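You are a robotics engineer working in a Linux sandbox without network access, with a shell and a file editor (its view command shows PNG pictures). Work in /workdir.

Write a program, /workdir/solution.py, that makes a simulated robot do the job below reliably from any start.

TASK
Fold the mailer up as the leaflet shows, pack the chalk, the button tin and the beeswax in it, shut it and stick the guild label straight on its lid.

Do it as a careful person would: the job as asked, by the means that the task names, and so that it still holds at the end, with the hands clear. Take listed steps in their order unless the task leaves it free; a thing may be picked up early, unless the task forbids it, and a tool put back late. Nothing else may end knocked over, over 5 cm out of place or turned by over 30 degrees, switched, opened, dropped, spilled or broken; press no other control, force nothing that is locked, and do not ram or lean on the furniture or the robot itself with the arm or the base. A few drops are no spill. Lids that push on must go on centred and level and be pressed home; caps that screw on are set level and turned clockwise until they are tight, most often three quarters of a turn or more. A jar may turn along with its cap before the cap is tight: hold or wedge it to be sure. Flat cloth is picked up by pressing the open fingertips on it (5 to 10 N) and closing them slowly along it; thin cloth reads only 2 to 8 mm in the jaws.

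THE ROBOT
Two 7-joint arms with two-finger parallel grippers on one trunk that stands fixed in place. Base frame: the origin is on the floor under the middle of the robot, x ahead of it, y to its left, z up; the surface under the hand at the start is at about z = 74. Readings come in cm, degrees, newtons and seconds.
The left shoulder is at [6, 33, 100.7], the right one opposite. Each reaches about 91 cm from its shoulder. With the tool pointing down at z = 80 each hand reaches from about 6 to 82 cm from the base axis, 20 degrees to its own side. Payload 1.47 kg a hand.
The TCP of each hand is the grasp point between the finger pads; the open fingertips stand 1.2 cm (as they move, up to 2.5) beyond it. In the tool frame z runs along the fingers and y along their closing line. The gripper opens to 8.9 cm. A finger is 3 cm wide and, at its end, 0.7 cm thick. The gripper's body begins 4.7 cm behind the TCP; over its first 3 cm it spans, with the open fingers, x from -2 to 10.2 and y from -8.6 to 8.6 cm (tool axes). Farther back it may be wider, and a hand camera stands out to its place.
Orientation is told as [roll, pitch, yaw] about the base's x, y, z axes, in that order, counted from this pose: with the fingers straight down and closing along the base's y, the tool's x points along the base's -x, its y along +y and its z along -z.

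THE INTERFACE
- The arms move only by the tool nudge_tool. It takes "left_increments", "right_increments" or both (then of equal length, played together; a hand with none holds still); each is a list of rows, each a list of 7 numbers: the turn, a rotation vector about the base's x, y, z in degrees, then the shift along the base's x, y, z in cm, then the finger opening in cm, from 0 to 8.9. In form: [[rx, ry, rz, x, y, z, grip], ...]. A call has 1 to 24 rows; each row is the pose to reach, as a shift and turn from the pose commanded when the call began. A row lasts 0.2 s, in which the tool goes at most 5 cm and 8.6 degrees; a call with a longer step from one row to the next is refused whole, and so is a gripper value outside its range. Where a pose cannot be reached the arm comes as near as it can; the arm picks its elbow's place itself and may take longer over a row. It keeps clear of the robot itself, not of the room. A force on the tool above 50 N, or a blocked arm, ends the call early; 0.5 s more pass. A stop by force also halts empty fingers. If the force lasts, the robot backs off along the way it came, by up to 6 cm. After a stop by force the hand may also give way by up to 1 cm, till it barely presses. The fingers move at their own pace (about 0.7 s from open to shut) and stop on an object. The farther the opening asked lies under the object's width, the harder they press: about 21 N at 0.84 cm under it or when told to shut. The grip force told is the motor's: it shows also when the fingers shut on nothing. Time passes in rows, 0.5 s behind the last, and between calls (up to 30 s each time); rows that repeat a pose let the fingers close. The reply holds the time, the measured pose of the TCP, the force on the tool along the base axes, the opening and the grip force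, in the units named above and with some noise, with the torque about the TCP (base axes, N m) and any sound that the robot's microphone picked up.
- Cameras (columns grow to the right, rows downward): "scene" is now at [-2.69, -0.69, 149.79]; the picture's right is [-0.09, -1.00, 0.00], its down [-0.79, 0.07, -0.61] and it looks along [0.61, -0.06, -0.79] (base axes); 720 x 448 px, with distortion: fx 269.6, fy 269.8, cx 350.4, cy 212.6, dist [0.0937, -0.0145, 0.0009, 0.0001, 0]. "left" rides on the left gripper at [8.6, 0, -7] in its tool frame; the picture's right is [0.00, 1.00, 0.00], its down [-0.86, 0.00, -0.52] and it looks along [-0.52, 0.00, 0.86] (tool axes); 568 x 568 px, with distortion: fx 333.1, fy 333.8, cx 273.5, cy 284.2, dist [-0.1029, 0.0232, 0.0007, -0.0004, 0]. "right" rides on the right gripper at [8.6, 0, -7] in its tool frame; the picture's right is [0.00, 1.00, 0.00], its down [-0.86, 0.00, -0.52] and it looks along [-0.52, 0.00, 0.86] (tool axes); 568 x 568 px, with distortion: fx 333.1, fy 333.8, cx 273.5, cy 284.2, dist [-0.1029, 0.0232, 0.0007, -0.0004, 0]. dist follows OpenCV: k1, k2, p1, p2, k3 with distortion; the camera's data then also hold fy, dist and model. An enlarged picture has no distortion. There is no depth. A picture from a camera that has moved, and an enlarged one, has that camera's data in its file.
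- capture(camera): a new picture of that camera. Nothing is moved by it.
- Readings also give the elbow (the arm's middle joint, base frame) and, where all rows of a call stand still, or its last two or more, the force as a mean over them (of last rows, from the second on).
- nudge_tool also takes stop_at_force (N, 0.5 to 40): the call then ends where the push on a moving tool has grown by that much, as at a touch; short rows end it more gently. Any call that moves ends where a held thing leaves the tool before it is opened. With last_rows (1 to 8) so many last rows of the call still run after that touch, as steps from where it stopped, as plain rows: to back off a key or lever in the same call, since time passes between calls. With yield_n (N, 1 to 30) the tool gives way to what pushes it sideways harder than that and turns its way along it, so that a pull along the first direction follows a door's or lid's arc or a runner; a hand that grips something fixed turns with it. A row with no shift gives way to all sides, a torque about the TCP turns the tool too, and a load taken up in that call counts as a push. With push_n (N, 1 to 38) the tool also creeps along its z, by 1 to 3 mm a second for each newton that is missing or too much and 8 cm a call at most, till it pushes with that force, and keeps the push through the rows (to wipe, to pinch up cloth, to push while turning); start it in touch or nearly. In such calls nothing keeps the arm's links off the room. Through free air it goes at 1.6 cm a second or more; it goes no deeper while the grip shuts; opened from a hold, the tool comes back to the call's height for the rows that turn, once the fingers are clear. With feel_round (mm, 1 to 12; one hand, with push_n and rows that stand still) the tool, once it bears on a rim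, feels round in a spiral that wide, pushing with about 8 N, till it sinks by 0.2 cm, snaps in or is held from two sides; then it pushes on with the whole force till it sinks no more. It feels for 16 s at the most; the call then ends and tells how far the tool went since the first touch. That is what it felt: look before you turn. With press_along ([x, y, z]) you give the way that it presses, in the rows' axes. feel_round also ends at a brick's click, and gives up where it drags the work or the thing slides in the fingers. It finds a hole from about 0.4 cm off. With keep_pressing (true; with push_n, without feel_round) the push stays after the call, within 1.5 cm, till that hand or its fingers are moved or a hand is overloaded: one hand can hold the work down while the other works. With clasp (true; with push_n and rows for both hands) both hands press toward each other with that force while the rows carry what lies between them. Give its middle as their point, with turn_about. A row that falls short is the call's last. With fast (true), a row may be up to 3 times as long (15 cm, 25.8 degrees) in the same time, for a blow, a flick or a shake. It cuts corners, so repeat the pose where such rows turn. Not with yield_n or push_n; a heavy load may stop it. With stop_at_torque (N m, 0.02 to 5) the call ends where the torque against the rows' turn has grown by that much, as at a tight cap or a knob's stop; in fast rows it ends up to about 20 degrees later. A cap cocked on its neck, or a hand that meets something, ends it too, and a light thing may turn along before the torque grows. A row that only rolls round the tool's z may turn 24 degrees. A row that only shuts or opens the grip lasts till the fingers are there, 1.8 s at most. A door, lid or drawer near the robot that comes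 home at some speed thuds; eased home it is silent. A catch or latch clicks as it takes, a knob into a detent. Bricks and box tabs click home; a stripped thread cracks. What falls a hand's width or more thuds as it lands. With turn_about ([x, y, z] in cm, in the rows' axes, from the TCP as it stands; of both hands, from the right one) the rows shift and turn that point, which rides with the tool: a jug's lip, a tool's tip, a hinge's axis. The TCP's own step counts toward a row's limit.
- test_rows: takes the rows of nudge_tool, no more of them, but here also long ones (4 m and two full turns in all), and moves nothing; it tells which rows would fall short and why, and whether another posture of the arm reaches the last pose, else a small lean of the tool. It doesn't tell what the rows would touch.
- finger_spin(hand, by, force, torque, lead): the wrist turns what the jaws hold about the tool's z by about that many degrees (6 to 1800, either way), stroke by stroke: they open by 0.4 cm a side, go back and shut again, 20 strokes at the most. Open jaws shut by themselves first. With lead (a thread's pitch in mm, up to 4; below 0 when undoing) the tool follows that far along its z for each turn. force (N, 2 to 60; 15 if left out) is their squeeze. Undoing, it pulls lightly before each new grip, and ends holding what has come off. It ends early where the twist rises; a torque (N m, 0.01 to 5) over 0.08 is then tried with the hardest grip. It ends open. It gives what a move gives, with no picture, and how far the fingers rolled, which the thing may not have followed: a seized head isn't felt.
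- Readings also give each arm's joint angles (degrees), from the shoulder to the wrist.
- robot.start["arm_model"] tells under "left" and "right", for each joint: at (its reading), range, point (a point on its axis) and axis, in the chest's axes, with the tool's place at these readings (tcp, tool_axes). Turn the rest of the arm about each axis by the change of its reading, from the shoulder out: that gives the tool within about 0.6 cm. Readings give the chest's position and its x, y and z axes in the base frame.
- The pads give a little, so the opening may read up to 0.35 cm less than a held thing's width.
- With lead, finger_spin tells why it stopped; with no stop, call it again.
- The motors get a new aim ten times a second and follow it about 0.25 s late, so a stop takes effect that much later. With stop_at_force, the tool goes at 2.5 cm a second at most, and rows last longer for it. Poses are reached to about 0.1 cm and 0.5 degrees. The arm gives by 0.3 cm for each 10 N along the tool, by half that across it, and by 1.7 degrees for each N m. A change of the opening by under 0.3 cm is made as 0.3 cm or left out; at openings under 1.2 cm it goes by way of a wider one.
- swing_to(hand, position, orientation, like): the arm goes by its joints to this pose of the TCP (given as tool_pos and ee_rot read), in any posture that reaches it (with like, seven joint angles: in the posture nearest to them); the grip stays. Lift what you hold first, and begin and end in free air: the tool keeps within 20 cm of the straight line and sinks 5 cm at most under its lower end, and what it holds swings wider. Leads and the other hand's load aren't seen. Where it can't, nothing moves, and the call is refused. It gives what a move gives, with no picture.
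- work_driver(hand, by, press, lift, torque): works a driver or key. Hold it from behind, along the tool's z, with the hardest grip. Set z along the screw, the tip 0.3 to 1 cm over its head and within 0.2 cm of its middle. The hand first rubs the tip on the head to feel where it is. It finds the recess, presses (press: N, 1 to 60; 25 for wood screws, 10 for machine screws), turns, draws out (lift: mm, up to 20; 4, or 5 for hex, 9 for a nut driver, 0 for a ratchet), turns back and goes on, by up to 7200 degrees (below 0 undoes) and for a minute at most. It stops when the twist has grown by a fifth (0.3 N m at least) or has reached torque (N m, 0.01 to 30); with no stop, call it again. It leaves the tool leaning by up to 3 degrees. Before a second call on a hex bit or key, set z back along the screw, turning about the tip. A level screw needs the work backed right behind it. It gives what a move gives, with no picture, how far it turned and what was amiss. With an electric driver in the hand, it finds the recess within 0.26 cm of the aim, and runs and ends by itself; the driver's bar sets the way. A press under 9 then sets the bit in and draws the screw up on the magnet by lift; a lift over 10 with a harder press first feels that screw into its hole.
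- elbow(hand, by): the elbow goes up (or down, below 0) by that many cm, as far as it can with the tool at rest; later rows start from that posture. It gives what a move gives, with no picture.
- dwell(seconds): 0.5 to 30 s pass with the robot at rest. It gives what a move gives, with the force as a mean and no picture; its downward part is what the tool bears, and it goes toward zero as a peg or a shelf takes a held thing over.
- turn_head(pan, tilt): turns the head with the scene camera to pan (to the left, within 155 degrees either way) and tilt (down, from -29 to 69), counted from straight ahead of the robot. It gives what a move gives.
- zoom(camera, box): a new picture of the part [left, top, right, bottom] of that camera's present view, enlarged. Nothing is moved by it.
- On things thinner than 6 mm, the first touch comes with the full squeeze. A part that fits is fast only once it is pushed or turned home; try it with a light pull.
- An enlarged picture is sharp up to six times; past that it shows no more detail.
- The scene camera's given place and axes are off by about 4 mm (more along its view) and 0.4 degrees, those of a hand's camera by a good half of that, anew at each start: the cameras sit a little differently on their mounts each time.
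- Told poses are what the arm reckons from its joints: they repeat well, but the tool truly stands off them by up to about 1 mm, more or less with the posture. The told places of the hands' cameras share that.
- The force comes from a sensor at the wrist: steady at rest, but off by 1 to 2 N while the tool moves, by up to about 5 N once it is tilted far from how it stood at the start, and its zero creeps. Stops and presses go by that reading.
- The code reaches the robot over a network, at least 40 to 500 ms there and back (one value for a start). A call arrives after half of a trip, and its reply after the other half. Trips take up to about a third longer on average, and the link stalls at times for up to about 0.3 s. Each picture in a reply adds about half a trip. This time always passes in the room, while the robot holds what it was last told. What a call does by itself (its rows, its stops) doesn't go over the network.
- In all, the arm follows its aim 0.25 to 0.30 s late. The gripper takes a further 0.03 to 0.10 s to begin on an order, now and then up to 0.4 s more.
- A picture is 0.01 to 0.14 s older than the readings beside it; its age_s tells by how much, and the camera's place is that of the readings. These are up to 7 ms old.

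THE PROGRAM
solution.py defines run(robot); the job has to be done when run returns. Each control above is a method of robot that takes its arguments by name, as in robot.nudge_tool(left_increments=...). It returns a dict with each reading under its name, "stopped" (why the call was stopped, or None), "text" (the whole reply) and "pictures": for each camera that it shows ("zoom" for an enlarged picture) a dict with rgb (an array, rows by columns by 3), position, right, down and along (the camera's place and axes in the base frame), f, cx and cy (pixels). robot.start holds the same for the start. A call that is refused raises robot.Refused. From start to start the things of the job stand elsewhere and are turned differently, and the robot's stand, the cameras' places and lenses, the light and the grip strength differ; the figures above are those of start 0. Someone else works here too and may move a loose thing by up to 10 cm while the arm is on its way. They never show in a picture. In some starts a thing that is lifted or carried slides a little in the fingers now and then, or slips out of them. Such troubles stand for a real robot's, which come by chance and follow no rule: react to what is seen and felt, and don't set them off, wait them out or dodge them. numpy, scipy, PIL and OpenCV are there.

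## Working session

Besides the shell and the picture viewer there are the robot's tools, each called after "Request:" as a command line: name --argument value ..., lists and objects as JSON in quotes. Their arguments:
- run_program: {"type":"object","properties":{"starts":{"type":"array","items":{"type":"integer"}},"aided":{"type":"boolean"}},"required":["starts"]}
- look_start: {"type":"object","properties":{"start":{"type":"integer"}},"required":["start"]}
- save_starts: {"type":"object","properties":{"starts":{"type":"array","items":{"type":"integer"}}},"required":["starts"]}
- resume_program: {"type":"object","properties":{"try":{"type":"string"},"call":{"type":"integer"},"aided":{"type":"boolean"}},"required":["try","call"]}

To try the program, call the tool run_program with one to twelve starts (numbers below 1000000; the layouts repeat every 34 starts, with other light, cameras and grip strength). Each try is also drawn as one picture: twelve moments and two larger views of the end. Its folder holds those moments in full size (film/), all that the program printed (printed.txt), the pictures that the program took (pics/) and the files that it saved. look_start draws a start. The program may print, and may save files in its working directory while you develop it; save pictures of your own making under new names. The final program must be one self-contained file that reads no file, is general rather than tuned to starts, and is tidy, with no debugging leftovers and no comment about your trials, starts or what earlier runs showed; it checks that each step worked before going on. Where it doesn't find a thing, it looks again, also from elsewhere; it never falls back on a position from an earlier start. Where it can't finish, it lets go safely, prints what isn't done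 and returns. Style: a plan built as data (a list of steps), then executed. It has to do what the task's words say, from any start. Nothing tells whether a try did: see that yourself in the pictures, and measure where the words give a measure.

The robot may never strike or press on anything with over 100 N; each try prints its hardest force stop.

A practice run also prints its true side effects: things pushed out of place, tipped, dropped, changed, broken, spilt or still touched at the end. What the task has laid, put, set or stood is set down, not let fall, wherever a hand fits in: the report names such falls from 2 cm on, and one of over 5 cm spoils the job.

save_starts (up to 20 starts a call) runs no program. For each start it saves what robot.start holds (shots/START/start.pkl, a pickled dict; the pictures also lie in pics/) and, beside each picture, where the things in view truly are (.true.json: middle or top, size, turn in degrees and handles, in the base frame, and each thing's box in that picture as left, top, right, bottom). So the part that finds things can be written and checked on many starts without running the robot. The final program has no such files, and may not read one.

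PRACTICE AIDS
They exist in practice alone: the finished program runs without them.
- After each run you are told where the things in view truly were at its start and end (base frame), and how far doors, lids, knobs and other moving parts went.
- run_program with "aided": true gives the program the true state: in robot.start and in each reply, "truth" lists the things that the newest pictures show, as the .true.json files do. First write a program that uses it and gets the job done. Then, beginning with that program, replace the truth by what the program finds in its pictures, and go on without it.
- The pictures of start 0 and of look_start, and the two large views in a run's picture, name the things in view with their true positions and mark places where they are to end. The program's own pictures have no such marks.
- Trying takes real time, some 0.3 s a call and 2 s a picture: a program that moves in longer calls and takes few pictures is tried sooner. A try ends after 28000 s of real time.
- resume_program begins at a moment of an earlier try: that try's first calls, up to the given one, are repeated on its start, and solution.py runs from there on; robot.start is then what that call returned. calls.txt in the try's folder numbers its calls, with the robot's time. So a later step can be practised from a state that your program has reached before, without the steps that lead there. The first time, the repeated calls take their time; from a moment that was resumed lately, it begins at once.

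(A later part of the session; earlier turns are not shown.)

```bash
cd /workdir && cat src/a_base.py src/b_arm.py src/g_plan.py
```

```text
"""Fold a card mailer, pack three things in it, shut it and stick a label on its lid.

Lengths are in cm, angles in degrees, forces in N. Places on the mailer are given in its own
frame: u to its right, v toward its lid and z up from the table.
"""
import contextlib
import itertools
from collections import namedtuple

import cv2
import numpy as np
from scipy import ndimage
from scipy.spatial.distance import cdist
from scipy.spatial.transform import Rotation

TABLE = 74.0
CARD = 0.28
OPEN = 8.9


class Failed(Exception):
    """A step did not have its effect."""


class OutOfReach(Failed):
    """An arm fell short of a pose."""


# ---------------------------------------------------------------- geometry

def vec(*values):
    return np.array(values, float)


def norm(v):
    return float(np.linalg.norm(v))


def unit(v):
    return np.asarray(v, float) / norm(v)


def cs(angle):
    return np.cos(np.radians(angle)), np.sin(np.radians(angle))


def wrap(angle, period=360):
    return (angle + period / 2) % period - period / 2


def heading(v):
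    return float(np.degrees(np.arctan2(v[1], v[0])))


def about(axis, angle):
    return Rotation.from_rotvec(unit(axis) * angle, degrees=True).as_matrix()


def rx(angle):
    return about((1, 0, 0), angle)


def ry(angle):
    return about((0, 1, 0), angle)


def rz(angle):
    return about((0, 0, 1), angle)


def rotvec(rotation):
    return Rotation.from_matrix(rotation).as_rotvec(degrees=True)


DOWN = np.diag([-1.0, 1.0, -1.0])


def down(yaw):
    """The tool's axes with the fingers straight down."""
    return rz(yaw) @ DOWN


class Place:
    """A level frame on the table: its middle and the heading of its u axis."""

    def __init__(self, middle, yaw):
        self.origin = vec(middle[0], middle[1], TABLE)
        self.yaw = float(yaw)
        self.axes = rz(yaw)

    def __call__(self, u, v, z=0.0):
        return self.origin + self.axes @ vec(u, v, z)

    def world(self, points):
        return np.asarray(points, float) @ self.axes.T + self.origin

    def local(self, points):
        return (np.asarray(points, float) - self.origin) @ self.axes


Pose = namedtuple('Pose', 'position rotation opening')


def finger_reach(opening):
    """How far the fingertips stand beyond the TCP; the fingers swing on 5.5 cm links."""
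    return np.sqrt(5.5 ** 2 - (opening / 2 - 0.9) ** 2) - 2.976


def tips_at(point, rotation, opening):
    """The pose that puts the middle between the fingertips at a point."""
    return Pose(np.asarray(point, float) - rotation[:, 2] * finger_reach(opening), rotation, opening)


def between(a, b, share):
    turn = Rotation.from_rotvec(rotvec(b.rotation @ a.rotation.T) * share, degrees=True)
    return Pose(a.position + (b.position - a.position) * share, turn.as_matrix() @ a.rotation,
                a.opening + (b.opening - a.opening) * share)


# ---------------------------------------------------------------- the arms

class Linkage:
    """The joints of one arm, to choose postures and to tell what it reaches."""

    def __init__(self, model, chest):
        self.rest = vec(*model['at'])
        self.low, self.high = np.array(model['range'], float).T
        self.points = np.array(model['point']) + chest
        self.axes = np.array([unit(axis) for axis in model['axis']])
        self.tcp = vec(*model['tcp']) + chest
        self.tool = Rotation.from_matrix(np.array(model['tool_axes']).T).as_matrix()
        self.shoulder = self.points[0]

    def forward(self, joints):
        """The TCP, the tool's axes, and each joint's point and axis."""
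        turns = Rotation.from_rotvec(self.axes * (joints - self.rest)[:, None], degrees=True)
        rotation, shift, points, axes = np.eye(3), np.zeros(3), [], []
        for point, axis, turn in zip(self.points, self.axes, turns.as_matrix()):
            points.append(rotation @ point + shift)
            axes.append(rotation @ axis)
            shift = shift + rotation @ (point - turn @ point)
            rotation = rotation @ turn
        return rotation @ self.tcp + shift, rotation @ self.tool, np.array(points), np.array(axes)

    def solve(self, pose, seed, free=(0, 1, 2, 3, 4, 5, 6)):
        """Joint angles for a pose, found from a seed; None if it is out of reach."""
        joints, free = vec(*seed), list(free)
        for _ in range(70):
            tcp, tool, points, axes = self.forward(joints)
            error = np.r_[(pose.position - tcp) / 30, np.radians(rotvec(pose.rotation @ tool.T))]
            if norm(error) < 2e-3:
                return joints
            jacobian = np.vstack([np.cross(axes, tcp - points).T / 30, axes.T])[:, free]
            damping = (1e-3 + 0.05 * error @ error) * np.eye(6)
            step = np.degrees(jacobian.T @ np.linalg.solve(jacobian @ jacobian.T + damping, error))
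            joints[free] += step * min(1, 20 / np.abs(step).max())
            joints[:6] = np.clip(joints[:6], self.low[:6], self.high[:6])
            joints[6] = wrap(joints[6])
        return None

    def margins(self, joints):
        return np.minimum(joints - self.low, self.high - joints)

    def upright(self, pose):
        """The posture for a pose with the elbow straight above the arm's line."""
        return self.solve(pose, (25, 0, 0, 110, 0, 70, -90), free=(0, 1, 3, 4, 5, 6))

    def postures(self, pose):
        """(cost, joints) for a pose: best far from the joints' ends and with a high elbow."""
        shoulders = ((0, 0, 0), (30, 10, 20), (-20, 10, 40), (30, 10, -30), (50, 20, 10),
                     (10, 30, -70), (-10, 30, 70))
        wrists = ((0, 60), (0, -50), (100, 60), (-100, 60))
        found = []
        for shoulder, wrist in itertools.product(shoulders, wrists):
            joints = self.solve(pose, (*shoulder, 125, *wrist, 0))
            if joints is not None:
                cost = (np.maximum(0, 35 - self.margins(joints)).sum()
                        + 1.5 * max(0, 40 - abs(joints[5])) - 1.5 * self.forward(joints)[2][3, 2]
                        + 0.15 * abs(joints[4]) + 0.1 * abs(joints[2]))
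                found.append((cost, joints))
        return sorted(found, key=lambda entry: entry[0])

    def halfway(self, start, goal):
        """A posture between two others, with the tool no lower than in either."""
        floor = min(self.forward(joints)[0][2] for joints in (start, goal)) - 0.5
        joints = (start + goal) / 2
        for _ in range(30):
            tcp, _, points, axes = self.forward(joints)
            if tcp[2] >= floor:
                break
            joints = joints + 2 * unit(np.cross(axes, tcp - points)[:, 2] * (0, 1, 0, 1, 0, 0, 0))
        return joints

    def swings_true(self, start, goal):
        """Whether one swing between two postures keeps the tool near the straight line."""
        path = np.array([self.forward(start + (goal - start) * t)[0] for t in np.linspace(0, 1, 13)])
        line = path[-1] - path[0]
        along = np.clip((path - path[0]) @ line / max(line @ line, 1e-6), 0, 1)
        aside = np.linalg.norm(path - path[0] - along[:, None] * line, axis=1).max()
        return aside < 17 and path[:, 2].min() > min(path[0, 2], path[-1, 2]) - 4


class Hand:
    """One arm with its gripper.

    A stance is a pose by the mailer, the same for either hand: (a, v, z, lean_a, lean_v, spin,
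    opening). The fingertips are at a, v, z, with a counted outward on the hand's own side; the
    gripper's body leans outward and toward the lid; at spin 0 its camera is on the robot's side,
    at 90 on the inner side. Values left out at the end stay as they are.
    """

    def __init__(self, rig, name):
        self.rig, self.name = rig, name
        self.side = -1 if name == 'left' else 1
        self.linkage = Linkage(rig.reply['arm_model'][name], vec(*rig.reply['chest position']))
        self.aim = self.measured()._replace(opening=min(self.width, OPEN))
        self.load = None

    def reading(self, key):
        return np.array(self.rig.reply[f'{self.name}_{key}'], float)

    @property
    def width(self):
        return float(self.reading('width'))

    @property
    def pinching(self):
        return self.aim.opening == 0 and self.width > 0.15

    @property
    def force(self):
        return self.reading('ft_force')

    @property
    def joints(self):
        return self.reading('joint angles')

    def measured(self):
        turn = Rotation.from_euler('xyz', self.reading('ee_rot'), degrees=True).as_matrix()
        return Pose(self.reading('tool_pos'), turn @ DOWN, self.width)

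    def tips(self):
        pose = self.measured()
        return pose.position + pose.rotation[:, 2] * finger_reach(self.aim.opening)

    def lag(self):
        """How far, and by what angle, the hand stands off its aim."""
        pose = self.measured()
        return norm(pose.position - self.aim.position), norm(rotvec(pose.rotation @ self.aim.rotation.T))

    def resync(self):
        self.aim = self.measured()._replace(opening=self.aim.opening)

    def pose_of(self, stance):
        a, v, z, lean_a, lean_v, spin, opening = stance
        box = self.rig.box
        rotation = box.axes @ rx(-lean_v) @ ry(self.side * lean_a) @ down(90 - self.side * spin)
        return tips_at(box(self.side * a, v, z), rotation, opening)

    def stance(self):
        box, (position, rotation, opening) = self.rig.box, self.aim
        u, v, z = box.local(position + rotation[:, 2] * finger_reach(opening))
        x, y, w = Rotation.from_matrix(box.axes.T @ rotation @ DOWN).as_euler('XYZ', degrees=True)
        return vec(self.side * u, v, z, self.side * y, -x, (self.side * (90 - w) + 60) % 360 - 60, opening)

    def go(self, *stances, **options):
        return self.rig.go({self: stances}, **options)

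    def move(self, *poses, **options):
        return self.rig.move({self: poses}, **options)

    def shift(self, offset, **options):
        return self.move(self.aim._replace(position=self.aim.position + offset), **options)

    def retreat(self, offset, height=-np.inf):
        """Shift, and rise to a height over the table at least, as far as the arm reaches."""
        rise = max(0, TABLE + height - self.tips()[2] - offset[2])
        with contextlib.suppress(OutOfReach):
            self.shift(offset + vec(0, 0, rise), step=3)

    def grip(self, opening):
        self.aim = self.aim._replace(opening=opening)
        return self.move(self.aim)

    def press(self, force):
        """Bear down, and keep doing so until this hand is moved."""
        self.move(*[self.aim] * 6, push_n=force, keep_pressing=True, press_along=[0, 0, -1])

    def swing(self, pose, joints):
        orientation = Rotation.from_matrix(pose.rotation @ DOWN).as_euler('xyz', degrees=True)
        reply = self.rig.call('swing_to', hand=self.name, position=pose.position.tolist(),
                              orientation=orientation.tolist(), like=joints.tolist())
        self.aim = pose._replace(opening=self.aim.opening)
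        if reply['stopped']:
            self.resync()
            self.check_load(reply['stopped'])
            raise Failed(reply['stopped'])

    def check_load(self, stopped):
        if self.load and 'held thing' in stopped:
            self.lose_load()

    def lose_load(self):
        load, self.load = self.load, None
        raise Failed(f'the {load} has left the fingers')

    def travel(self, pose):
        """Go through free air to a pose, with the elbow up."""
        joints = self.linkage.upright(pose)
        if joints is None:
            raise Failed(f'the {self.name} arm does not reach its place')
        self.fly(pose, joints)
        if pose.opening != self.aim.opening:
            self.grip(pose.opening)

    def picture(self):
        return Picture(self.rig.call('capture', camera=self.name)['pictures'][self.name])

    def straighten(self):
        """Bring the elbow back up if it has drifted; the tool must be in free air."""
        joints = self.linkage.upright(self.aim)
        if joints is not None and np.abs(joints - self.joints)[:3].max() > 30:
            self.fly(self.aim, joints)

    def fly(self, pose, joints, splits=5):
        """Go through free air to a pose in a given posture; a swing that would stray is halved."""
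        if not splits or self.linkage.swings_true(self.joints, joints):
            try:
                return self.swing(pose, joints)
            except self.rig.robot.Refused:
                if not splits:
                    return self.move(pose._replace(opening=self.aim.opening))
        halfway = self.linkage.halfway(self.joints, joints)
        self.fly(Pose(*self.linkage.forward(halfway)[:2], self.aim.opening), halfway, splits - 1)
        return self.fly(pose, joints, splits - 1)


class Rig:
    """The robot: it plays moves of one or both hands and takes pictures."""

    def __init__(self, robot):
        self.robot, self.reply = robot, robot.start
        self.left, self.right = Hand(self, 'left'), Hand(self, 'right')
        self.box = None
        self.clicks = 0
        self.head = None
        self.head_error = np.zeros(3)

    def call(self, control, **arguments):
        reply = getattr(self.robot, control)(**arguments)
        if 'left_tool_pos' in reply:
            self.reply = reply
        self.clicks += sum('heard' in line and 'click' in line for line in reply['text'].splitlines())
        return reply

    def dwell(self, seconds):
        self.call('dwell', seconds=seconds)

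    def go(self, ways, step=4.0, turn=8.0, **options):
        """Take each hand through its stances; the hands' n-th stances are reached together."""
        now = {hand: hand.stance() for hand in ways}
        poses = {hand: [] for hand in ways}
        for index in range(max(map(len, ways.values()))):
            given = {hand: way[min(index, len(way) - 1)] for hand, way in ways.items()}
            goal = {hand: np.r_[stance, now[hand][len(stance):]] for hand, stance in given.items()}
            rows = max(self.rows(norm((goal[hand] - now[hand])[:3]) / step,
                                 norm((goal[hand] - now[hand])[3:6]) / turn) for hand in ways)
            for hand in ways:
                poses[hand] += map(hand.pose_of, np.linspace(now[hand], goal[hand], rows + 1)[1:])
            now = goal
        return self.move(poses, step=4.9, turn=8.5, **options)

    def move(self, ways, step=4.0, turn=8.0, **options):
        """Take each hand through its poses in straight lines, easing in. True if a touch ended it."""
        now = {hand: hand.aim for hand in ways}
        poses = {hand: [] for hand in ways}
        for index in range(max(map(len, ways.values()))):
            goal = {hand: way[min(index, len(way) - 1)] for hand, way in ways.items()}
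            rows = max(self.rows(norm(goal[hand].position - now[hand].position) / step,
                                 norm(rotvec(goal[hand].rotation @ now[hand].rotation.T)) / turn)
                       for hand in ways)
            for hand in ways:
                poses[hand] += [between(now[hand], goal[hand], (row + 1) / rows) for row in range(rows)]
            now = goal
        before = {hand: [hand.aim, *way][-2] for hand, way in poses.items()}
        last_step = max(norm(now[hand].position - before[hand].position) for hand in ways)
        if last_step > 1.6:
            for hand, way in poses.items():
                way.insert(-1, between(before[hand], now[hand], 1 - 0.8 / last_step))
        total = min(map(len, poses.values()))
        for first in range(0, total, 24):
            stopped = self.play({hand: poses[hand][first:first + 24] for hand in ways}, options)
            if not stopped:
                continue
            if 'changed by as much' in stopped:
                return True
            if 'held thing' not in stopped:
                raise Failed(stopped)
            for hand in ways:
                hand.check_load(stopped)
            done = min(first + int(stopped.split('row ')[1].split()[0]), total - 1)
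            return self.move({hand: poses[hand][done:] for hand in ways}, step, turn, **options)
        return False

    @staticmethod
    def rows(*needs):
        return max(1, int(np.ceil(max(needs) - 1e-3)))

    def play(self, poses, options):
        """One call of nudge_tool; gives the reason if it was stopped."""
        increments = {
            f'{hand.name}_increments': [
                [*rotvec(pose.rotation @ hand.aim.rotation.T).tolist(),
                 *(pose.position - hand.aim.position).tolist(), float(np.clip(pose.opening, 0, OPEN))]
                for pose in way] for hand, way in poses.items()}
        reply = self.call('nudge_tool', **increments, **options)
        short = False
        for hand, way in poses.items():
            hand.aim = way[-1]
            shift, angle = hand.lag()
            short |= 'out of reach' in reply['text'] and (shift > 1 or angle > 6)
            adrift = norm(hand.force) < 3 and (shift > 0.18 or angle > 0.8)
            if reply['stopped'] or short or adrift or 'push_n' in options:
                hand.resync()
        if short and not reply['stopped']:
            raise OutOfReach('a pose is out of reach')
        return reply['stopped']

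    def close_up(self, points, margin):
        """An enlarged picture from the head that holds some points, with a margin round them."""
        if self.head is None:
            self.call('turn_head', pan=0, tilt=52)
            self.head = Picture(self.call('capture', camera='scene')['pictures']['scene'])
        pixels = self.head.project([point + (x, y, 0) for point in np.reshape(points, (-1, 3))
                                    for x, y in oblong(2 * margin, 2 * margin)])
        size = np.array(self.head.rgb.shape[1::-1]) - 1
        box = np.r_[np.clip(pixels.min(0), 0, size - 20), np.clip(pixels.max(0), 20, size)]
        data = self.call('zoom', camera='scene', box=box.round().astype(int).tolist())['pictures']['zoom']
        return Picture(data, self.head_error)


# ---------------------------------------------------------------- the plan

Step = namedtuple('Step', 'what action arguments tries')

PLAN = [
    Step('check the head camera', calibrate, (), 2),
    Step('bring the flat mailer to the front of the table', bring_mailer, (), 4),
    Step('fold the front wall up', fold_front_wall, (), 3),
    Step('start the back crease', start_back_crease, (), 4),
    Step('fold the back wall up', fold_back_wall, (), 1),
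    Step('fold the right ears in', fold_right_ears, (), 2),
    Step('roll the right wall in and lock it', lock_right_wall, (), 4),
    Step('fold the left ears in', fold_left_ears, (), 2),
    Step('roll the left wall in and lock it', lock_left_wall, (), 3),
    *[Step(f'pack the {name}', pack, (name,), 4) for name in ITEMS],
    Step('fold the tuck flap', fold_tuck_flap, (), 2),
    Step('fold the left wing', fold_wing, ('left',), 2),
    Step('fold the right wing', fold_wing, ('right',), 2),
    Step('shut the lid', shut_lid, (), 1),
    Step('take the label', take_label, (), 3),
    Step('stick the label on the lid', stick_label, (), 3),
    Step('press the label down', rub_label_down, (), 2),
]


def let_go(job, hand):
    """Set down what a hand carries, open it, and draw it back, up and out to its own side."""
    try:
        hand.resync()
        if hand.load:
            hand.load = None
            hand.shift((0, 0, TABLE + 0.5 - hand.tips()[2]), step=1, stop_at_force=5)
        if hand.tips()[2] < TABLE + 26:
            hand.grip(min(hand.width + 2, OPEN))
            hand.retreat(-7 * hand.aim.rotation[:, 2])
            hand.retreat((0, 0, 0), 14)
            hand.retreat((0, -hand.side * max(0, 24 + hand.side * hand.tips()[1]), 0), 14)
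    except (Failed, job.rig.robot.Refused) as trouble:
        print(f'The {hand.name} hand could not draw back: {trouble}')


def attempt(job, step):
    """Do a step; after a mishap get clear, find the mailer again and start over. True if it worked."""
    for turn in range(step.tries):
        try:
            if turn and job.creases:
                job.look(limit=70)
            step.action(job, *step.arguments)
            return True
        except (Failed, job.rig.robot.Refused) as trouble:
            print(f'Trouble on trying to {step.what}: {trouble}')
            for hand in (job.left, job.right):
                if hand.load != 'label' or turn == step.tries - 1:
                    let_go(job, hand)
    return False


def run(robot):
    job = Job(robot)
    for index, step in enumerate(PLAN):
        if not attempt(job, step):
            print('Not done:', '; '.join(rest.what for rest in PLAN[index:]))
            return
    print('The mailer is folded, packed, shut and labelled.')
```

```bash
cd /workdir && cat src/e_fold.py
```

```text
# ---------------------------------------------------------------- folding
# A crease springs back by almost half of its bend, so each one is bent well past square.

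def ready(job, left=None, right=None):
    """Bring the hands to stances in free air, with their elbows up."""
    for hand, stance in ((job.left, left), (job.right, right)):
        if stance:
            hand.travel(hand.pose_of(stance))


def pinch(hand, stance, least=0.15):
    """Shut the jaws on card, at a stance."""
    hand.go(stance)
    if not least < hand.width < 1.6:
        raise Failed(f'the {hand.name} hand has not got hold of the mailer')


def fold_front_wall(job):
    """A closed finger cams the overhanging front wall up, while the other hand holds the base down."""
    left, right = job.left, job.right

    def finger(v, z, lean):
        c, s = cs(lean)
        return 4, v - 0.65 * c, z - 0.65 * s, 0, -lean, 90, 0

    def wall(angle, radius):
        c, s = cs(angle)
        return vec(-5.15 - radius * c - 0.14 * s, 0.14 + radius * s - 0.14 * c)

    def past_edge(angle, depth, lean, bite):
        c, s = cs(lean)
        return finger(*wall(angle, 6.1 - bite) + (depth * s - 0.62 * c, -depth * c - 0.62 * s), lean)

    def on_face(angle, radius, lean):
        return finger(*wall(angle, radius), lean)

    job.look(limit=70)
    if norm(job.box.origin - job.bench.origin) > 1.5:
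        bring_mailer(job)
    ready(job, right=(12, -13, 13, 0, -7, 90, 0), left=(9, 2, 13, 0, 35, 0, 4))
    job.rig.go({right: [(12, -13, 10), (8, -13, 8)], left: [(7, 2, 8), (-3, 1.4, 1)]})
    left.press(26)
    right.go((4, -14.5, 4, 0, -28), past_edge(0, 3.2, 28, -1.2))
    right.go(*[past_edge(angle, depth, 28, bite) for angle, depth, bite in (
        (0, 3.2, 0), (0, 3.1, 0.3), (4, 2.9, 0.3), (10, 2.7, 0.3), (20, 2.4, 0.3), (30, 2.1, 0.2))], step=0.6)
    right.go(*[past_edge(angle, 1.8, lean, 0) for angle, lean in ((40, 27), (50, 26), (60, 25))],
            *[on_face(angle, 4.5, 25) for angle in range(70, 111, 10)],
            on_face(120, 4.5, 30), on_face(130, 4.5, 35), on_face(156, 4.5, 35), step=1)
    job.rig.dwell(3)
    right.go(on_face(120, 4.7, 30), on_face(100, 4.7, 25), on_face(80, 4.7, 25),
            (4, -9, 5), (4, -10, 14, 0, 0), (22, -8, 14))
    left.shift((0, 0, 2.5))
    left.go((4, 2, 12, 10, 10, 30), (18, -2, 14, 20, 0, 60))
    job.look({'front': 80, 'left front ear': -9, 'right front ear': -9})


def on_front(opening=0.0, radius=3.2, raised=0.0, angle=80):
    """The jaws astride the front wall, folded by an angle, with the base raised about the back crease."""
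    c, s = cs(angle)
    v, z = -10.3 - radius * c, radius * s
    c, s = cs(raised)
    return (4 + (radius - 3.2) * 0.6, 5.15 + v * c + z * s, 0.14 - v * s + z * c,
            36, raised + angle - 90, 90, opening)


def start_back_crease(job):
    """Hold the back wall down and lift the base by the front wall; pressed flat again, it raises the lid."""
    left, right = job.left, job.right
    ready(job, left=(14, 8.2, 13, 35, 0, 90, 0), right=(10, -4, 13, 30, -10, 90, 4.5))
    right.go(on_front(4.5, 9.5), on_front(4.5), step=3)
    pinch(right, on_front())
    left.go((5, 8.2, 1.6, 40))
    left.press(10)
    right.go(*[on_front(raised=angle) for angle in range(5, 51, 5)])
    job.rig.dwell(1.5)
    landed = right.go(*[on_front(raised=angle) for angle in range(45, 24, -5)], stop_at_force=10)
    left.shift((0, 0, 1.5))
    left.go((19, 8.2, 12))
    if not landed:
        right.go(*[on_front(raised=angle) for angle in range(20, -1, -5)], stop_at_force=10)
    right.grip(4.5)
    right.go(on_front(4.5, 10), (16, -3, 13))
    ready(job, right=(14.8, -1.5, 13, 45, 0, 90, 4))
    right.go((14.8, -1.5, 1.8))
    right.press(22)
    job.look({'back': 17})
    if job.creases['back'] < 12:
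        raise Failed('the lid has not risen from the table')


def fold_back_wall(job):
    """Sweep the lid up with open jaws, then bend the back wall over with a closed finger."""
    left, right = job.left, job.right

    def astride(v, z, a=2.0):
        return a, v - OPEN / 2, z, 0, 0, 90, OPEN

    def lid_end(angle):
        return vec(5.15, -2.8) + 21.55 * vec(*cs(angle))

    def behind(angle, radius, lean):
        (c, s), (lean_c, lean_s) = cs(angle), cs(lean)
        return (2, 5.15 + radius * c + 0.14 * s + 0.65 * lean_c, 0.14 + radius * s - 0.14 * c - 0.65 * lean_s,
                0, lean, 90, 0)

    ready(job, left=(12, 20, 16, 0, 0, 90, OPEN))
    left.go(astride(26.6, 13, 5), astride(26.6, 8, 4), astride(26.6, 3.6, 4))
    left.go(*[astride(*lid_end(angle), a=4 if angle < 40 else 2) for angle in range(18, 110, 10)], step=3)
    left.go(*[astride(*lid_end(angle)) for angle in (95, 80, 65, 52)], astride(21.8, 15, 5), astride(21.8, 19.5, 5),
            (5, 22.3, 18.5, 0, -3, 90, 0), (5, 22.3, 18.5), (5, 22.5, 12.5, 0, 0))
    left.go(*[(2, *lid_end(angle) + (1.27, 0)) for angle in (48, 55, 65, 75, 85)], behind(95, 18.7, 0),
            behind(105, 18.7, 5), behind(115, 18.5, 10), behind(120, 16, 15), behind(122, 4.8, 20), step=3)
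    left.go(*[behind(angle, 4.6, 20) for angle in (132, 142, 160)], step=1)
    job.rig.dwell(3)
    left.go(behind(140, 4.7, 20), behind(125, 4.8, 20), behind(121, 16, 15), behind(115, 18.5, 10),
            behind(100, 18.7, 0), behind(80, 18.7, 0), (2, 11, 25), (18, 11, 25))
    right.shift((0, 0, 2.5))
    right.go((22, 0, 14, 30))
    job.look({'back': 78, 'left back ear': -6, 'right back ear': -6})
    if job.creases['back'] < 62:
        raise Failed('the back wall does not stand')


def on_lid(angle, opening=0.0, out=0.0, raised=0.0):
    """The jaws astride the lid and its tuck flap, with the back wall folded by an angle."""
    (c, s), radius = cs(angle), 15.2 + out
    return 5.8 + out * 0.6, 5.15 + radius * c, 0.14 + radius * s + raised, 40, 90 - angle, 90, opening


def hold_lid(job):
    """Unless it does so already, the left hand steadies the mailer by its lid."""
    left, angle = job.left, job.creases['back']
    if not left.pinching:
        ready(job, left=on_lid(angle, 7, 12), right=(22, 0, 14, 30, 0, 90, 0))
        left.go(on_lid(angle, 7, 8), on_lid(angle, 7), step=3)
        pinch(left, on_lid(angle))
        left.go(on_lid(77, raised=-0.1))
        job.look({'back': 77}, limit=30)


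def on_side_wall(opening=0.0, tilt=0.0, raised=0.0):
    """The jaws astride a locked side wall, with the mailer tilted about that wall's foot."""
    c, s = cs(tilt)
    return 9.46 - 0.47 * c + 3.3 * s, -0.5, 0.47 * s + 3.3 * c + raised, tilt, -20, 0, opening


def touching(point, normal, lean_a, lean_v, spin):
    """The stance in which a closed finger touches, at a point, a face with a given normal."""
    corners = np.array([(x, y, -start) for half, _, outer, start in FINGER_PARTS
                        for x in (-half, 0, half) for y in (-outer, outer)])
    corners = corners @ (rx(-lean_v) @ ry(lean_a) @ down(90 - spin)).T
    normal = unit(normal)
    depth = corners @ normal
    contact = np.average(corners, 0, np.exp((depth.min() - depth) / 0.15))
    contact -= normal * (contact @ normal - depth.min())
    return (*(vec(*point) - contact), lean_a, lean_v, spin, 0)


def bend_ear(job, hand, stance_at):
    """Push an ear in and far over; stance_at gives the finger's stance for each of its angles."""
    hand.go(*map(stance_at, range(0, 151, 15)))
    job.rig.dwell(3)
    hand.go(*map(stance_at, (135, 115, 95, 75)))


def fold_right_ears(job):
    right = job.right
    hold_lid(job)
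    for end, z in ((-1, 2.1), (1, 1.85)):
        def stance_at(ear):
            c, s = cs(ear)
            v = 5.15 + z * cs(80)[0] - 3.3 * s + 0.14 * c + 0.65 * np.clip((90 - ear) / 15, -1, 1)
            lean = (42, 0) if end < 0 else (np.interp(ear, (45, 110), (48, 46)), np.interp(ear, (30, 100), (0, -17)))
            return 10.1 + 3.3 * c + 0.14 * s, end * v, z, *lean, 90, 0

        right.go((17, 2 * end, 7, *stance_at(0)[3:]), (18, 9 * end, 6), (stance_at(0)[0], 9 * end, z))
        bend_ear(job, right, stance_at)
        right.go((15, 2.5 * end, 3), (17, 2 * end, 7))
    right.go((24, 0, 10, 45, 0))
    job.look({'right front ear': 85, 'right back ear': 85})


def raise_outer_wall(job, hand):
    """From under the side flap, lift it until it stands."""
    def under(angle):
        lean, late = np.interp(angle, (15, 60), (45, 0)), np.interp(angle, (55, 88), (0, 1))
        (c, s), (lean_c, lean_s), half = cs(angle), cs(lean), np.interp(lean, (0, 8), (1.27, 1.6))
        return (9.3 + 13 * c - 2.4 * lean_s + half * lean_c, np.interp(angle, (15, 55, 88), (-3, -1.6, 2.3)),
                max(0.14 + 13 * s - 2.4 * lean_c - half * lean_s, 1.4) + 0.65 * late, lean, -24 * late, 2 * lean, 0)

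    hand.go(*map(under, (20, 25, 30, 37, 45, 52, 60, 70, 80, 88)), step=2)
    if job.fit(job.box, {f'{hand.name} outer': 85}).misfit > 40:
        raise Failed('the side flap has not risen')


def jaws(inner, outer, z, lean=24):
    """The jaws astride a side wall, with the pads at two values of a."""
    return (inner + outer) / 2, 2.3, z + 1.6 * cs(lean)[1], 0, -lean, 0, outer - inner


def roll_inner_wall(hand):
    """Roll the inner wall over the ears and draw it up against the outer wall."""
    def rolling(angle, opening):
        c, s = cs(angle)
        inner = 9.95 - 4.95 * s + 0.14 * c
        return jaws(inner, inner + opening, 6.3 + 4.95 * c + 0.14 * s)

    hand.go(rolling(10, 0), rolling(30, 0), rolling(30, 2.8), rolling(30, 5.6), rolling(30, 5.6), step=1.5)
    hand.go(rolling(45, 5.6), rolling(60, 5.6), rolling(75, 5.6), jaws(4.6, 10.2, 6.6), jaws(4.5, 10.1, 5.6), step=1)
    hand.go(jaws(4.6, 9.8, 4.6), jaws(4.9, 9.6, 3.4), jaws(5.3, 9.5, 2.2), jaws(5.8, 9.5, 1.2), jaws(6.3, 9.5, 0.8),
            step=0.6)
    hand.go(jaws(7.2, 9.5, 0.8), jaws(7.9, 9.5, 0.9), *[jaws(8.62, 9.37, 0.9)] * 3, step=0.5)


def press_wall(hand, inner, outer):
    """Bear down on a side wall's top with the palm, the pads at two values of a."""
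    for z in (0.8, 0.4, 0.1, -0.15, -0.4, -0.65):
        hand.go(jaws(inner, outer, z, 33), step=0.25)
        if hand.force[2] > 25:
            break
    hand.go(jaws(inner, outer, 1.2, 33), step=0.4)


def seat_tab(job, hand):
    """Press the wall until its tab clicks into the slot; the jaws ease first, to let the ears settle."""
    clicks = job.rig.clicks
    for inner in (8.55, 8.45, 8.62, 8.5):
        hand.go(jaws(8.15, 9.45, 1, 28), jaws(inner, 9.37, 1, 30), jaws(inner, 9.37, 1.2, 33), step=0.25)
        press_wall(hand, inner, 9.37)
        if job.rig.clicks > clicks:
            break
    hand.go(*[jaws(7.2, 10.7, 1.7, 33)] * 2)


def check_locked(job, side):
    parts = [f'{side} {part}' for part in ('front ear', 'back ear', 'outer', 'top', 'inner')]
    job.look({'lid': 0, **dict.fromkeys(('front', 'back', *parts), 90)})


def lock_right_wall(job):
    """The left hand lifts the mailer by its lid, so that a right finger gets under the side flap."""
    left, right = job.left, job.right
    hold_lid(job)
    job.rig.go({left: [on_lid(80), on_lid(76, raised=6.5)], right: [(26, -3, 5, 45, 0, 90, 0), (25, -3, 1.4)]})
    right.go((21.5, -3, 1.4))
    if left.go(on_lid(80, raised=0.2), stop_at_force=9) or not left.pinching:
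        right.go((27, -3, 1.4))
        raise Failed('the lid has slid in the jaws')
    left.go(on_lid(86), on_lid(90, raised=-0.15), step=2)
    raise_outer_wall(job, right)
    roll_inner_wall(right)
    left.go(on_lid(90))
    left.go(on_lid(90, 5))
    left.go(on_lid(90, 5, 9), (12, -2, 22, 36, -5), on_front(4.5, 9.5), on_front(4.5))
    pinch(left, on_front())
    left.go(on_front(angle=88.5), turn=2)
    seat_tab(job, right)
    left.go(*[on_front(4.5, angle=88.5)] * 2)
    job.rig.go({left: [on_front(4.5, 10, angle=90), (20, -6, 14)], right: [(9, -2, 9), (16, -4, 14)]})
    check_locked(job, 'right')


def hold_right_wall(job):
    """Unless it does so already, the right hand steadies the mailer by its locked wall."""
    right = job.right
    if not right.pinching:
        ready(job, left=(22, 0, 14, 30, 0, 90, 0), right=(11, -2, 13, 0, -20, 0, 3.5))
        right.go((9, -2, 12), on_side_wall(3.5))
        pinch(right, on_side_wall(), 0.6)
        right.go(on_side_wall(raised=-0.4))
        job.look(limit=30)


def fold_left_ears(job):
    left = job.left
    hold_right_wall(job)
    for end in (-1, 1):
        def stance_at(ear, clear=0.0):
            c, s = cs(ear)
            point = (9 + 3.3 * c + (0.14 + clear) * s, end * (5.15 - 3.3 * s + (0.14 + clear) * c), 4.3)
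            return touching(point, (s, end * c, 0), 70, -5, 100)

        outside = stance_at(0, 2)
        left.go((17, 2 * end, 7, *outside[3:]), (17, outside[1], outside[2] + 0.5), outside)
        bend_ear(job, left, stance_at)
        left.go((15, 2.5 * end, 4))
    left.go((19, 1, 7, 45, 0, 90))
    job.look({'left front ear': 85, 'left back ear': 85})


def lock_left_wall(job):
    """The right hand tilts the mailer, so that a left finger gets under the side flap."""
    left, right = job.left, job.right
    hold_right_wall(job)
    job.rig.go({left: [(26, -3, 7, 45, 0, 90, 0), (25, -3, 4)], right: [on_side_wall(tilt=4), on_side_wall(tilt=9)]})
    left.go((25, -3, 1.4), (21.5, -3, 1.4))
    right.go(on_side_wall(tilt=4), on_side_wall(), on_side_wall(raised=-0.3), turn=3)
    raise_outer_wall(job, left)
    roll_inner_wall(left)
    seat_tab(job, left)
    press_wall(left, 7.2, 10.7)
    right.go(on_side_wall(), on_side_wall(3.5), on_side_wall(3.5), jaws(7.2, 10.7, 1.7, 33))
    press_wall(right, 7.2, 10.7)
    job.rig.go({hand: [(9, -2, 9), (16, -4, 14), (24, -4, 18)] for hand in (left, right)})
    check_locked(job, 'left')


# ---------------------------------------------------------------- packing

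# Where each item goes (u, v), and the tilt that keeps the gripper's knuckles off the side walls.
PACKING = {'button tin': (-4.7, 1.6, 15), 'beeswax': (4.9, 1.6, -15), 'chalk': (0, -0.6, 0)}


def lies_inside(job, name):
    picture = job.rig.close_up(job.box(0, 0, 2), 12)
    place = find_thing(picture, name, covered([job.box.world(flat(oblong(16, 9)))]))
    return place is not None and np.all(np.abs(job.box.local(place.origin)[:2]) < (7.5, 4))


def put_in(job, name):
    """Carry an item low to the mailer's left side, lift it over the wall and set it down."""
    hand = job.left
    u, v, tilt = PACKING[name]

    def over(u, v, turn=0):
        return Place(job.box(u, v), job.box.yaw + turn)

    taken = pick_up(job, name, packing_grasps(name))
    if taken is None:
        put_aside(job, name, covered([job.box.world(flat(FOLDING_FLOOR))]))
        taken = pick_up(job, name, packing_grasps(name))
    if taken is None:
        raise Failed(f'there is no hold on the {name} that fits into the mailer')
    grasp, place = taken
    height = CARD + grasp.width / 2 * abs(cs(tilt)[1])
    waiting = over(-25, -1, 15)
    carry_low(job, grasp, place, waiting)
    job.look(limit=20)
    way_in = carrying(hand, grasp, [
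        (waiting, 2.6, 0), (over(-22, -1, 15), 9, 0), (over(-12, -1), height + 10, tilt),
        (over(u, -0.5), height + 9, tilt), (over(u, v), height + 6, tilt)])
    hand.move(*way_in)
    if not set_down(hand, grasp, over(u, v), height, tilt, gap=0.7):
        hand.move(*reversed(way_in))
        raise Failed(f'the {name} does not go into the mailer')
    wide = hand.aim.opening
    hand.move(grasp.pose(over(u, v), wide, height + 6, tilt), grasp.pose(over(u, -1), wide, height + 10, tilt),
              grasp.pose(over(-25, -1, 15), wide, 13))


def pack(job, name):
    if not lies_inside(job, name):
        put_in(job, name)
        job.look(limit=20)
        if not lies_inside(job, name):
            raise Failed(f'the {name} is not in the mailer')
    del job.loose[name]


# ---------------------------------------------------------------- shutting

def on_rim(opening=0.0, raised=0.0, out=0.0):
    """The jaws astride the top of a side wall, near its front end."""
    return 8.99, -1.6 - 0.57 * out, 4.6 + 0.82 * out + raised, 0, -35, 0, opening


def hold_rim(hand):
    if not hand.pinching:
        hand.travel(hand.pose_of(on_rim(3, 9)))
        hand.go(on_rim(3, 6), on_rim(3))
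        pinch(hand, on_rim(), 0.6)
        hand.go(on_rim(raised=-0.3))


def free_rim(hand):
    if hand.pinching:
        hand.go(on_rim(), on_rim(3), on_rim(3))
        hand.go(on_rim(3, out=7), (18, -5, 15, 10, -20))


def fold_tuck_flap(job):
    """Take the flap between almost shut jaws and turn it like a key."""
    hand = job.left

    def fork(angle, opening, out=0.0):
        (c, s), (lean_c, lean_s) = cs(angle), cs(55)
        radius = 2.4 + out * lean_c
        return 4.5 + out * lean_s, 5.15 - radius * s, 16.2 + radius * c, 55, -angle, 270, opening

    hold_rim(job.right)
    job.look()
    ready(job, left=(22, 3, 26, 0, 0, 270, 5))
    hand.go(fork(0, 5, 8))
    hand.straighten()
    hand.go(fork(0, 5))
    hand.go(fork(0, 0.35), fork(0, 0.35))
    hand.go(*[fork(angle, 0.35) for angle in range(5, 111, 5)])
    job.rig.dwell(2)
    hand.go(*[fork(angle, 0.35) for angle in np.linspace(110, 58, 8)[1:]], fork(58, 3), fork(58, 3), fork(58, 3, 7))
    hand.go((24, 0, 24, 30, 0, 270, 0))
    job.look({'tuck': 58})


def fold_wing(job, side):
    """Push a wing in, then shut the jaws on it and the lid to bend it right over."""
    hand, holder = (job.left, job.right) if side == 'left' else (job.right, job.left)
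    z, lean = 11.4, 65

    def pushing(angle, radius, clear=0.0):
        c, s = cs(angle)
        point = (8.2 + radius * c + (0.14 + clear) * s, 5.15 - radius * s + (0.14 + clear) * c, z)
        return (*touching(point, (s, c, 0), lean, 0, 90)[:2], z, lean, 0, 90, 0)

    def astride(a, front, rear):
        return a + 1.6 * cs(lean)[0], (front + rear) / 2, z, lean, 0, 90, rear - front

    hold_rim(holder)
    free_rim(hand)
    hand.travel(hand.pose_of((19, 3, 16, lean, 0, 90, 0)))
    job.look()
    hand.go((17, 5, z + 3), (17, 8, z + 2), pushing(0, 4.5, 1.5))
    hand.go(*[pushing(angle, radius) for angle, radius in ((0, 4.5), (15, 4.5), (30, 4.4), (45, 4.2), (60, 4))],
            step=1.2)
    hand.go(astride(10.3, 2.3, 5.8), astride(10.3, 2.3, 5.8), astride(8.3, 2, 5.8), astride(6.5, 2.3, 5.6),
            astride(5, 2.4, 5.4), step=1)
    hand.go(astride(5, 3.1, 5.3), astride(5, 3.8, 5.3), astride(5, 3.8, 5.3))
    job.rig.dwell(2)
    hand.go(astride(5, 2.4, 5.7), astride(5, 2.4, 5.7), astride(8, 2, 5.8), astride(14, 2, 5.8), step=1.5)
    hand.go((20, 3, 16))
    job.look({f'{side} wing': 89})


def shut_lid(job):
    """One open jaw leads the tuck flap in behind the front wall while the other brings the lid down."""
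    hand = job.right

    def across_corner(lid, tuck, on_lid_at, on_tuck_at):
        c, s = cs(lid)
        along, normal = vec(-c, s), vec(s, c)
        corner = vec(5.15, 6.24) + 9.96 * along
        c, s = cs(tuck)
        first = corner - on_lid_at * along + 0.14 * normal
        second = corner + on_tuck_at * (along * c - normal * s) + 0.14 * (normal * c + along * s)
        return 3, *(first + second) / 2, 0, -heading(first - second), 90, norm(first - second)

    def leading(lid):
        return across_corner(lid, *[np.interp(lid, (27, 60, 90), values)
                                    for values in ((120, 116, 112), (3.3, 3.2, 1.7), (3, 3.8, 4.3))])

    def on_top(lid, from_end=3.0, raised=0.0):
        c, s = cs(lid)
        radius = 9.96 - from_end
        return 3, 2.65 - radius * c + 0.14 * s, 6.24 + radius * s + 0.14 * c + raised, 0, 0, 90, 5

    free_rim(job.left)
    ready(job, left=(22, -8, 16, 0, 0, 45, 3), right=(16, 3, 25, 20, 0, 90, 4.6))
    job.look()
    hand.go((3, 3.6, 23, 0, 0), (3, 3.9, 19.5, 0, 0, 90, 4))
    hand.go((3, 3.5, 16.3, 0, 0, 90, 4.4), *map(leading, (90, 82, 75, 67, 60, 52, 45, 38, 32, 26)), step=1)
    hand.go(on_top(25, 3.3), on_top(15), on_top(8), step=0.7)
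    hand.go(on_top(3), on_top(0), on_top(0, raised=-0.3), step=0.3)
    job.rig.dwell(2)
    hand.go(on_top(0, raised=2), step=1)
    hand.go(on_top(0, raised=9), (22, 0, 18))
    job.look({'lid': 90, 'tuck': 90})
    if job.creases['lid'] < 84:
        raise Failed('the lid does not stay shut')
```

```bash
cd /workdir && cat dev/mk dev/lab.py dev/chain.py dev/lablog dev/lg
```

```text
#!/bin/bash
# mk            -> final solution.py ;  mk 'python lines' -> with the dev wrapper
cd /workdir; cat src/*.py > solution.py
if [ $# -gt 0 ]; then cat dev/wrap.py >> solution.py; for a in "$@"; do if [ -f "$a" ]; then cat "$a"; else echo "$a"; fi >> solution.py; done; fi
python3 -m py_compile solution.py && echo built
SHOT=[]
def labstate(tag=''):
    t=TR.get('guild label'); m=TR.get('mailer'); B=Place(m['centre'],m['yaw']); j=J[0]
    log(f"      LAB {tag} {B.local(t['centre'])[:2].round(2)} yaw {wrap(t['yaw']-m['yaw']):.0f} z {t.get('foot_top_z')} box {m['centre'][:2]} {m['yaw']} Fr {(j.right.force@B.axes).round(1)} Fl {(j.left.force@B.axes).round(1)}")
_call2=Rig.call
def call2(self,control,**k):
    r=_call2(self,control,**k); f=sys._getframe(1); names=[]
    while f: names.append((f.f_code.co_name,f.f_lineno-f.f_code.co_firstlineno)); f=f.f_back
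    ln=dict(names).get('stick_label')
    if control=='nudge_tool' and ln and ln>10:
        labstate()
        if PICS and len(SHOT)<PICS:
            j=J[0]; a=j.left.picture().rgb; b=j.rig.close_up(j.box(0,-2,6),11).rgb
            SHOT.append(np.vstack([cv2.resize(a[100:460,150:510],(360,360)),cv2.resize(b,(360,300))])); cv2.imwrite('shots.png',np.hstack(SHOT)[...,::-1])
    return r
Rig.call=call2
PICS=0
def after(job): labstate('END')
def chain(s='right'):
    t=lambda n:TR['mailer '+n]['now']
    o,w,i=t(s+' outer wall'),t(s+' wall top'),t(s+' inner wall'); a,z=9.32,.14
    for L,th in ((6.12,o),(.67,o+w),(6.25,o+w+i)): a+=L*cs(th)[0]; z+=L*cs(th)[1]
    m=TR.get('mailer'); B=J[0].box
    log(f"      chain {o:.1f} {w:.1f} {i:.1f} tab a={a:.2f} z={z:.2f} fw={t('front wall'):.1f} bw={t('back wall'):.1f} box",B.local(m['centre']).round(2),round(m['yaw']-B.yaw,1))
_go=Hand.go
def go(self,*a,**k):
    r=_go(self,*a,**k)
    if sys._getframe(1).f_code.co_name=='seat_tab': chain(self.name)
    return r
Hand.go=go
#!/bin/bash
cd /workdir; grep -v "^==" $(ls -d runs/* | tail -1)/log.txt | sed 's/ [a-z]*=-*[0-9]*//g; s/ nu call2:1 / /; s/ F([^)]*)//' | awk '/LAB/{printf "%s", $0; next}{printf "\n%s",$0}' | sed 's/  */ /g; s/ box \[/ B[/' | grep "LAB\|TROUB\|held" | cut -c1-190
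#!/usr/bin/env python3
"lg run [fromstep [tostep]] [keep-regex]: compact log"
import sys,re,glob
f=glob.glob(f'/workdir/runs/{sys.argv[1]}*/log.txt'); a=int(sys.argv[2]) if len(sys.argv)>2 else 0; b=int(sys.argv[3]) if len(sys.argv)>3 else 99
keep=sys.argv[4] if len(sys.argv)>4 else None
for g in sorted(f):
    if len(f)>1: print('#####',g.split('/')[-2])
    k=-1; last={}
    for l in open(g):
        l=l.rstrip()
        if l.startswith('=='): k=int(l.split()[1])
        def sub(m):
            n,x=m.group(1),int(m.group(2)); o=last.get(n)
            if o is not None and abs(o-x)<2: return ''
            last[n]=x; return m.group(0)
        if 'chain' not in l: l=re.sub(r' ([a-z]+)=(-?\d+)(?= |$)',sub,l)
        l=l.replace('-0,','0,').replace('-0)','0)').replace(' F(0,0,0)','').replace(' nu ',' ').replace('  ',' ')
        if a<=k<=b and (not keep or l.startswith('==') or re.search(keep,l)): print(l[:230])
```

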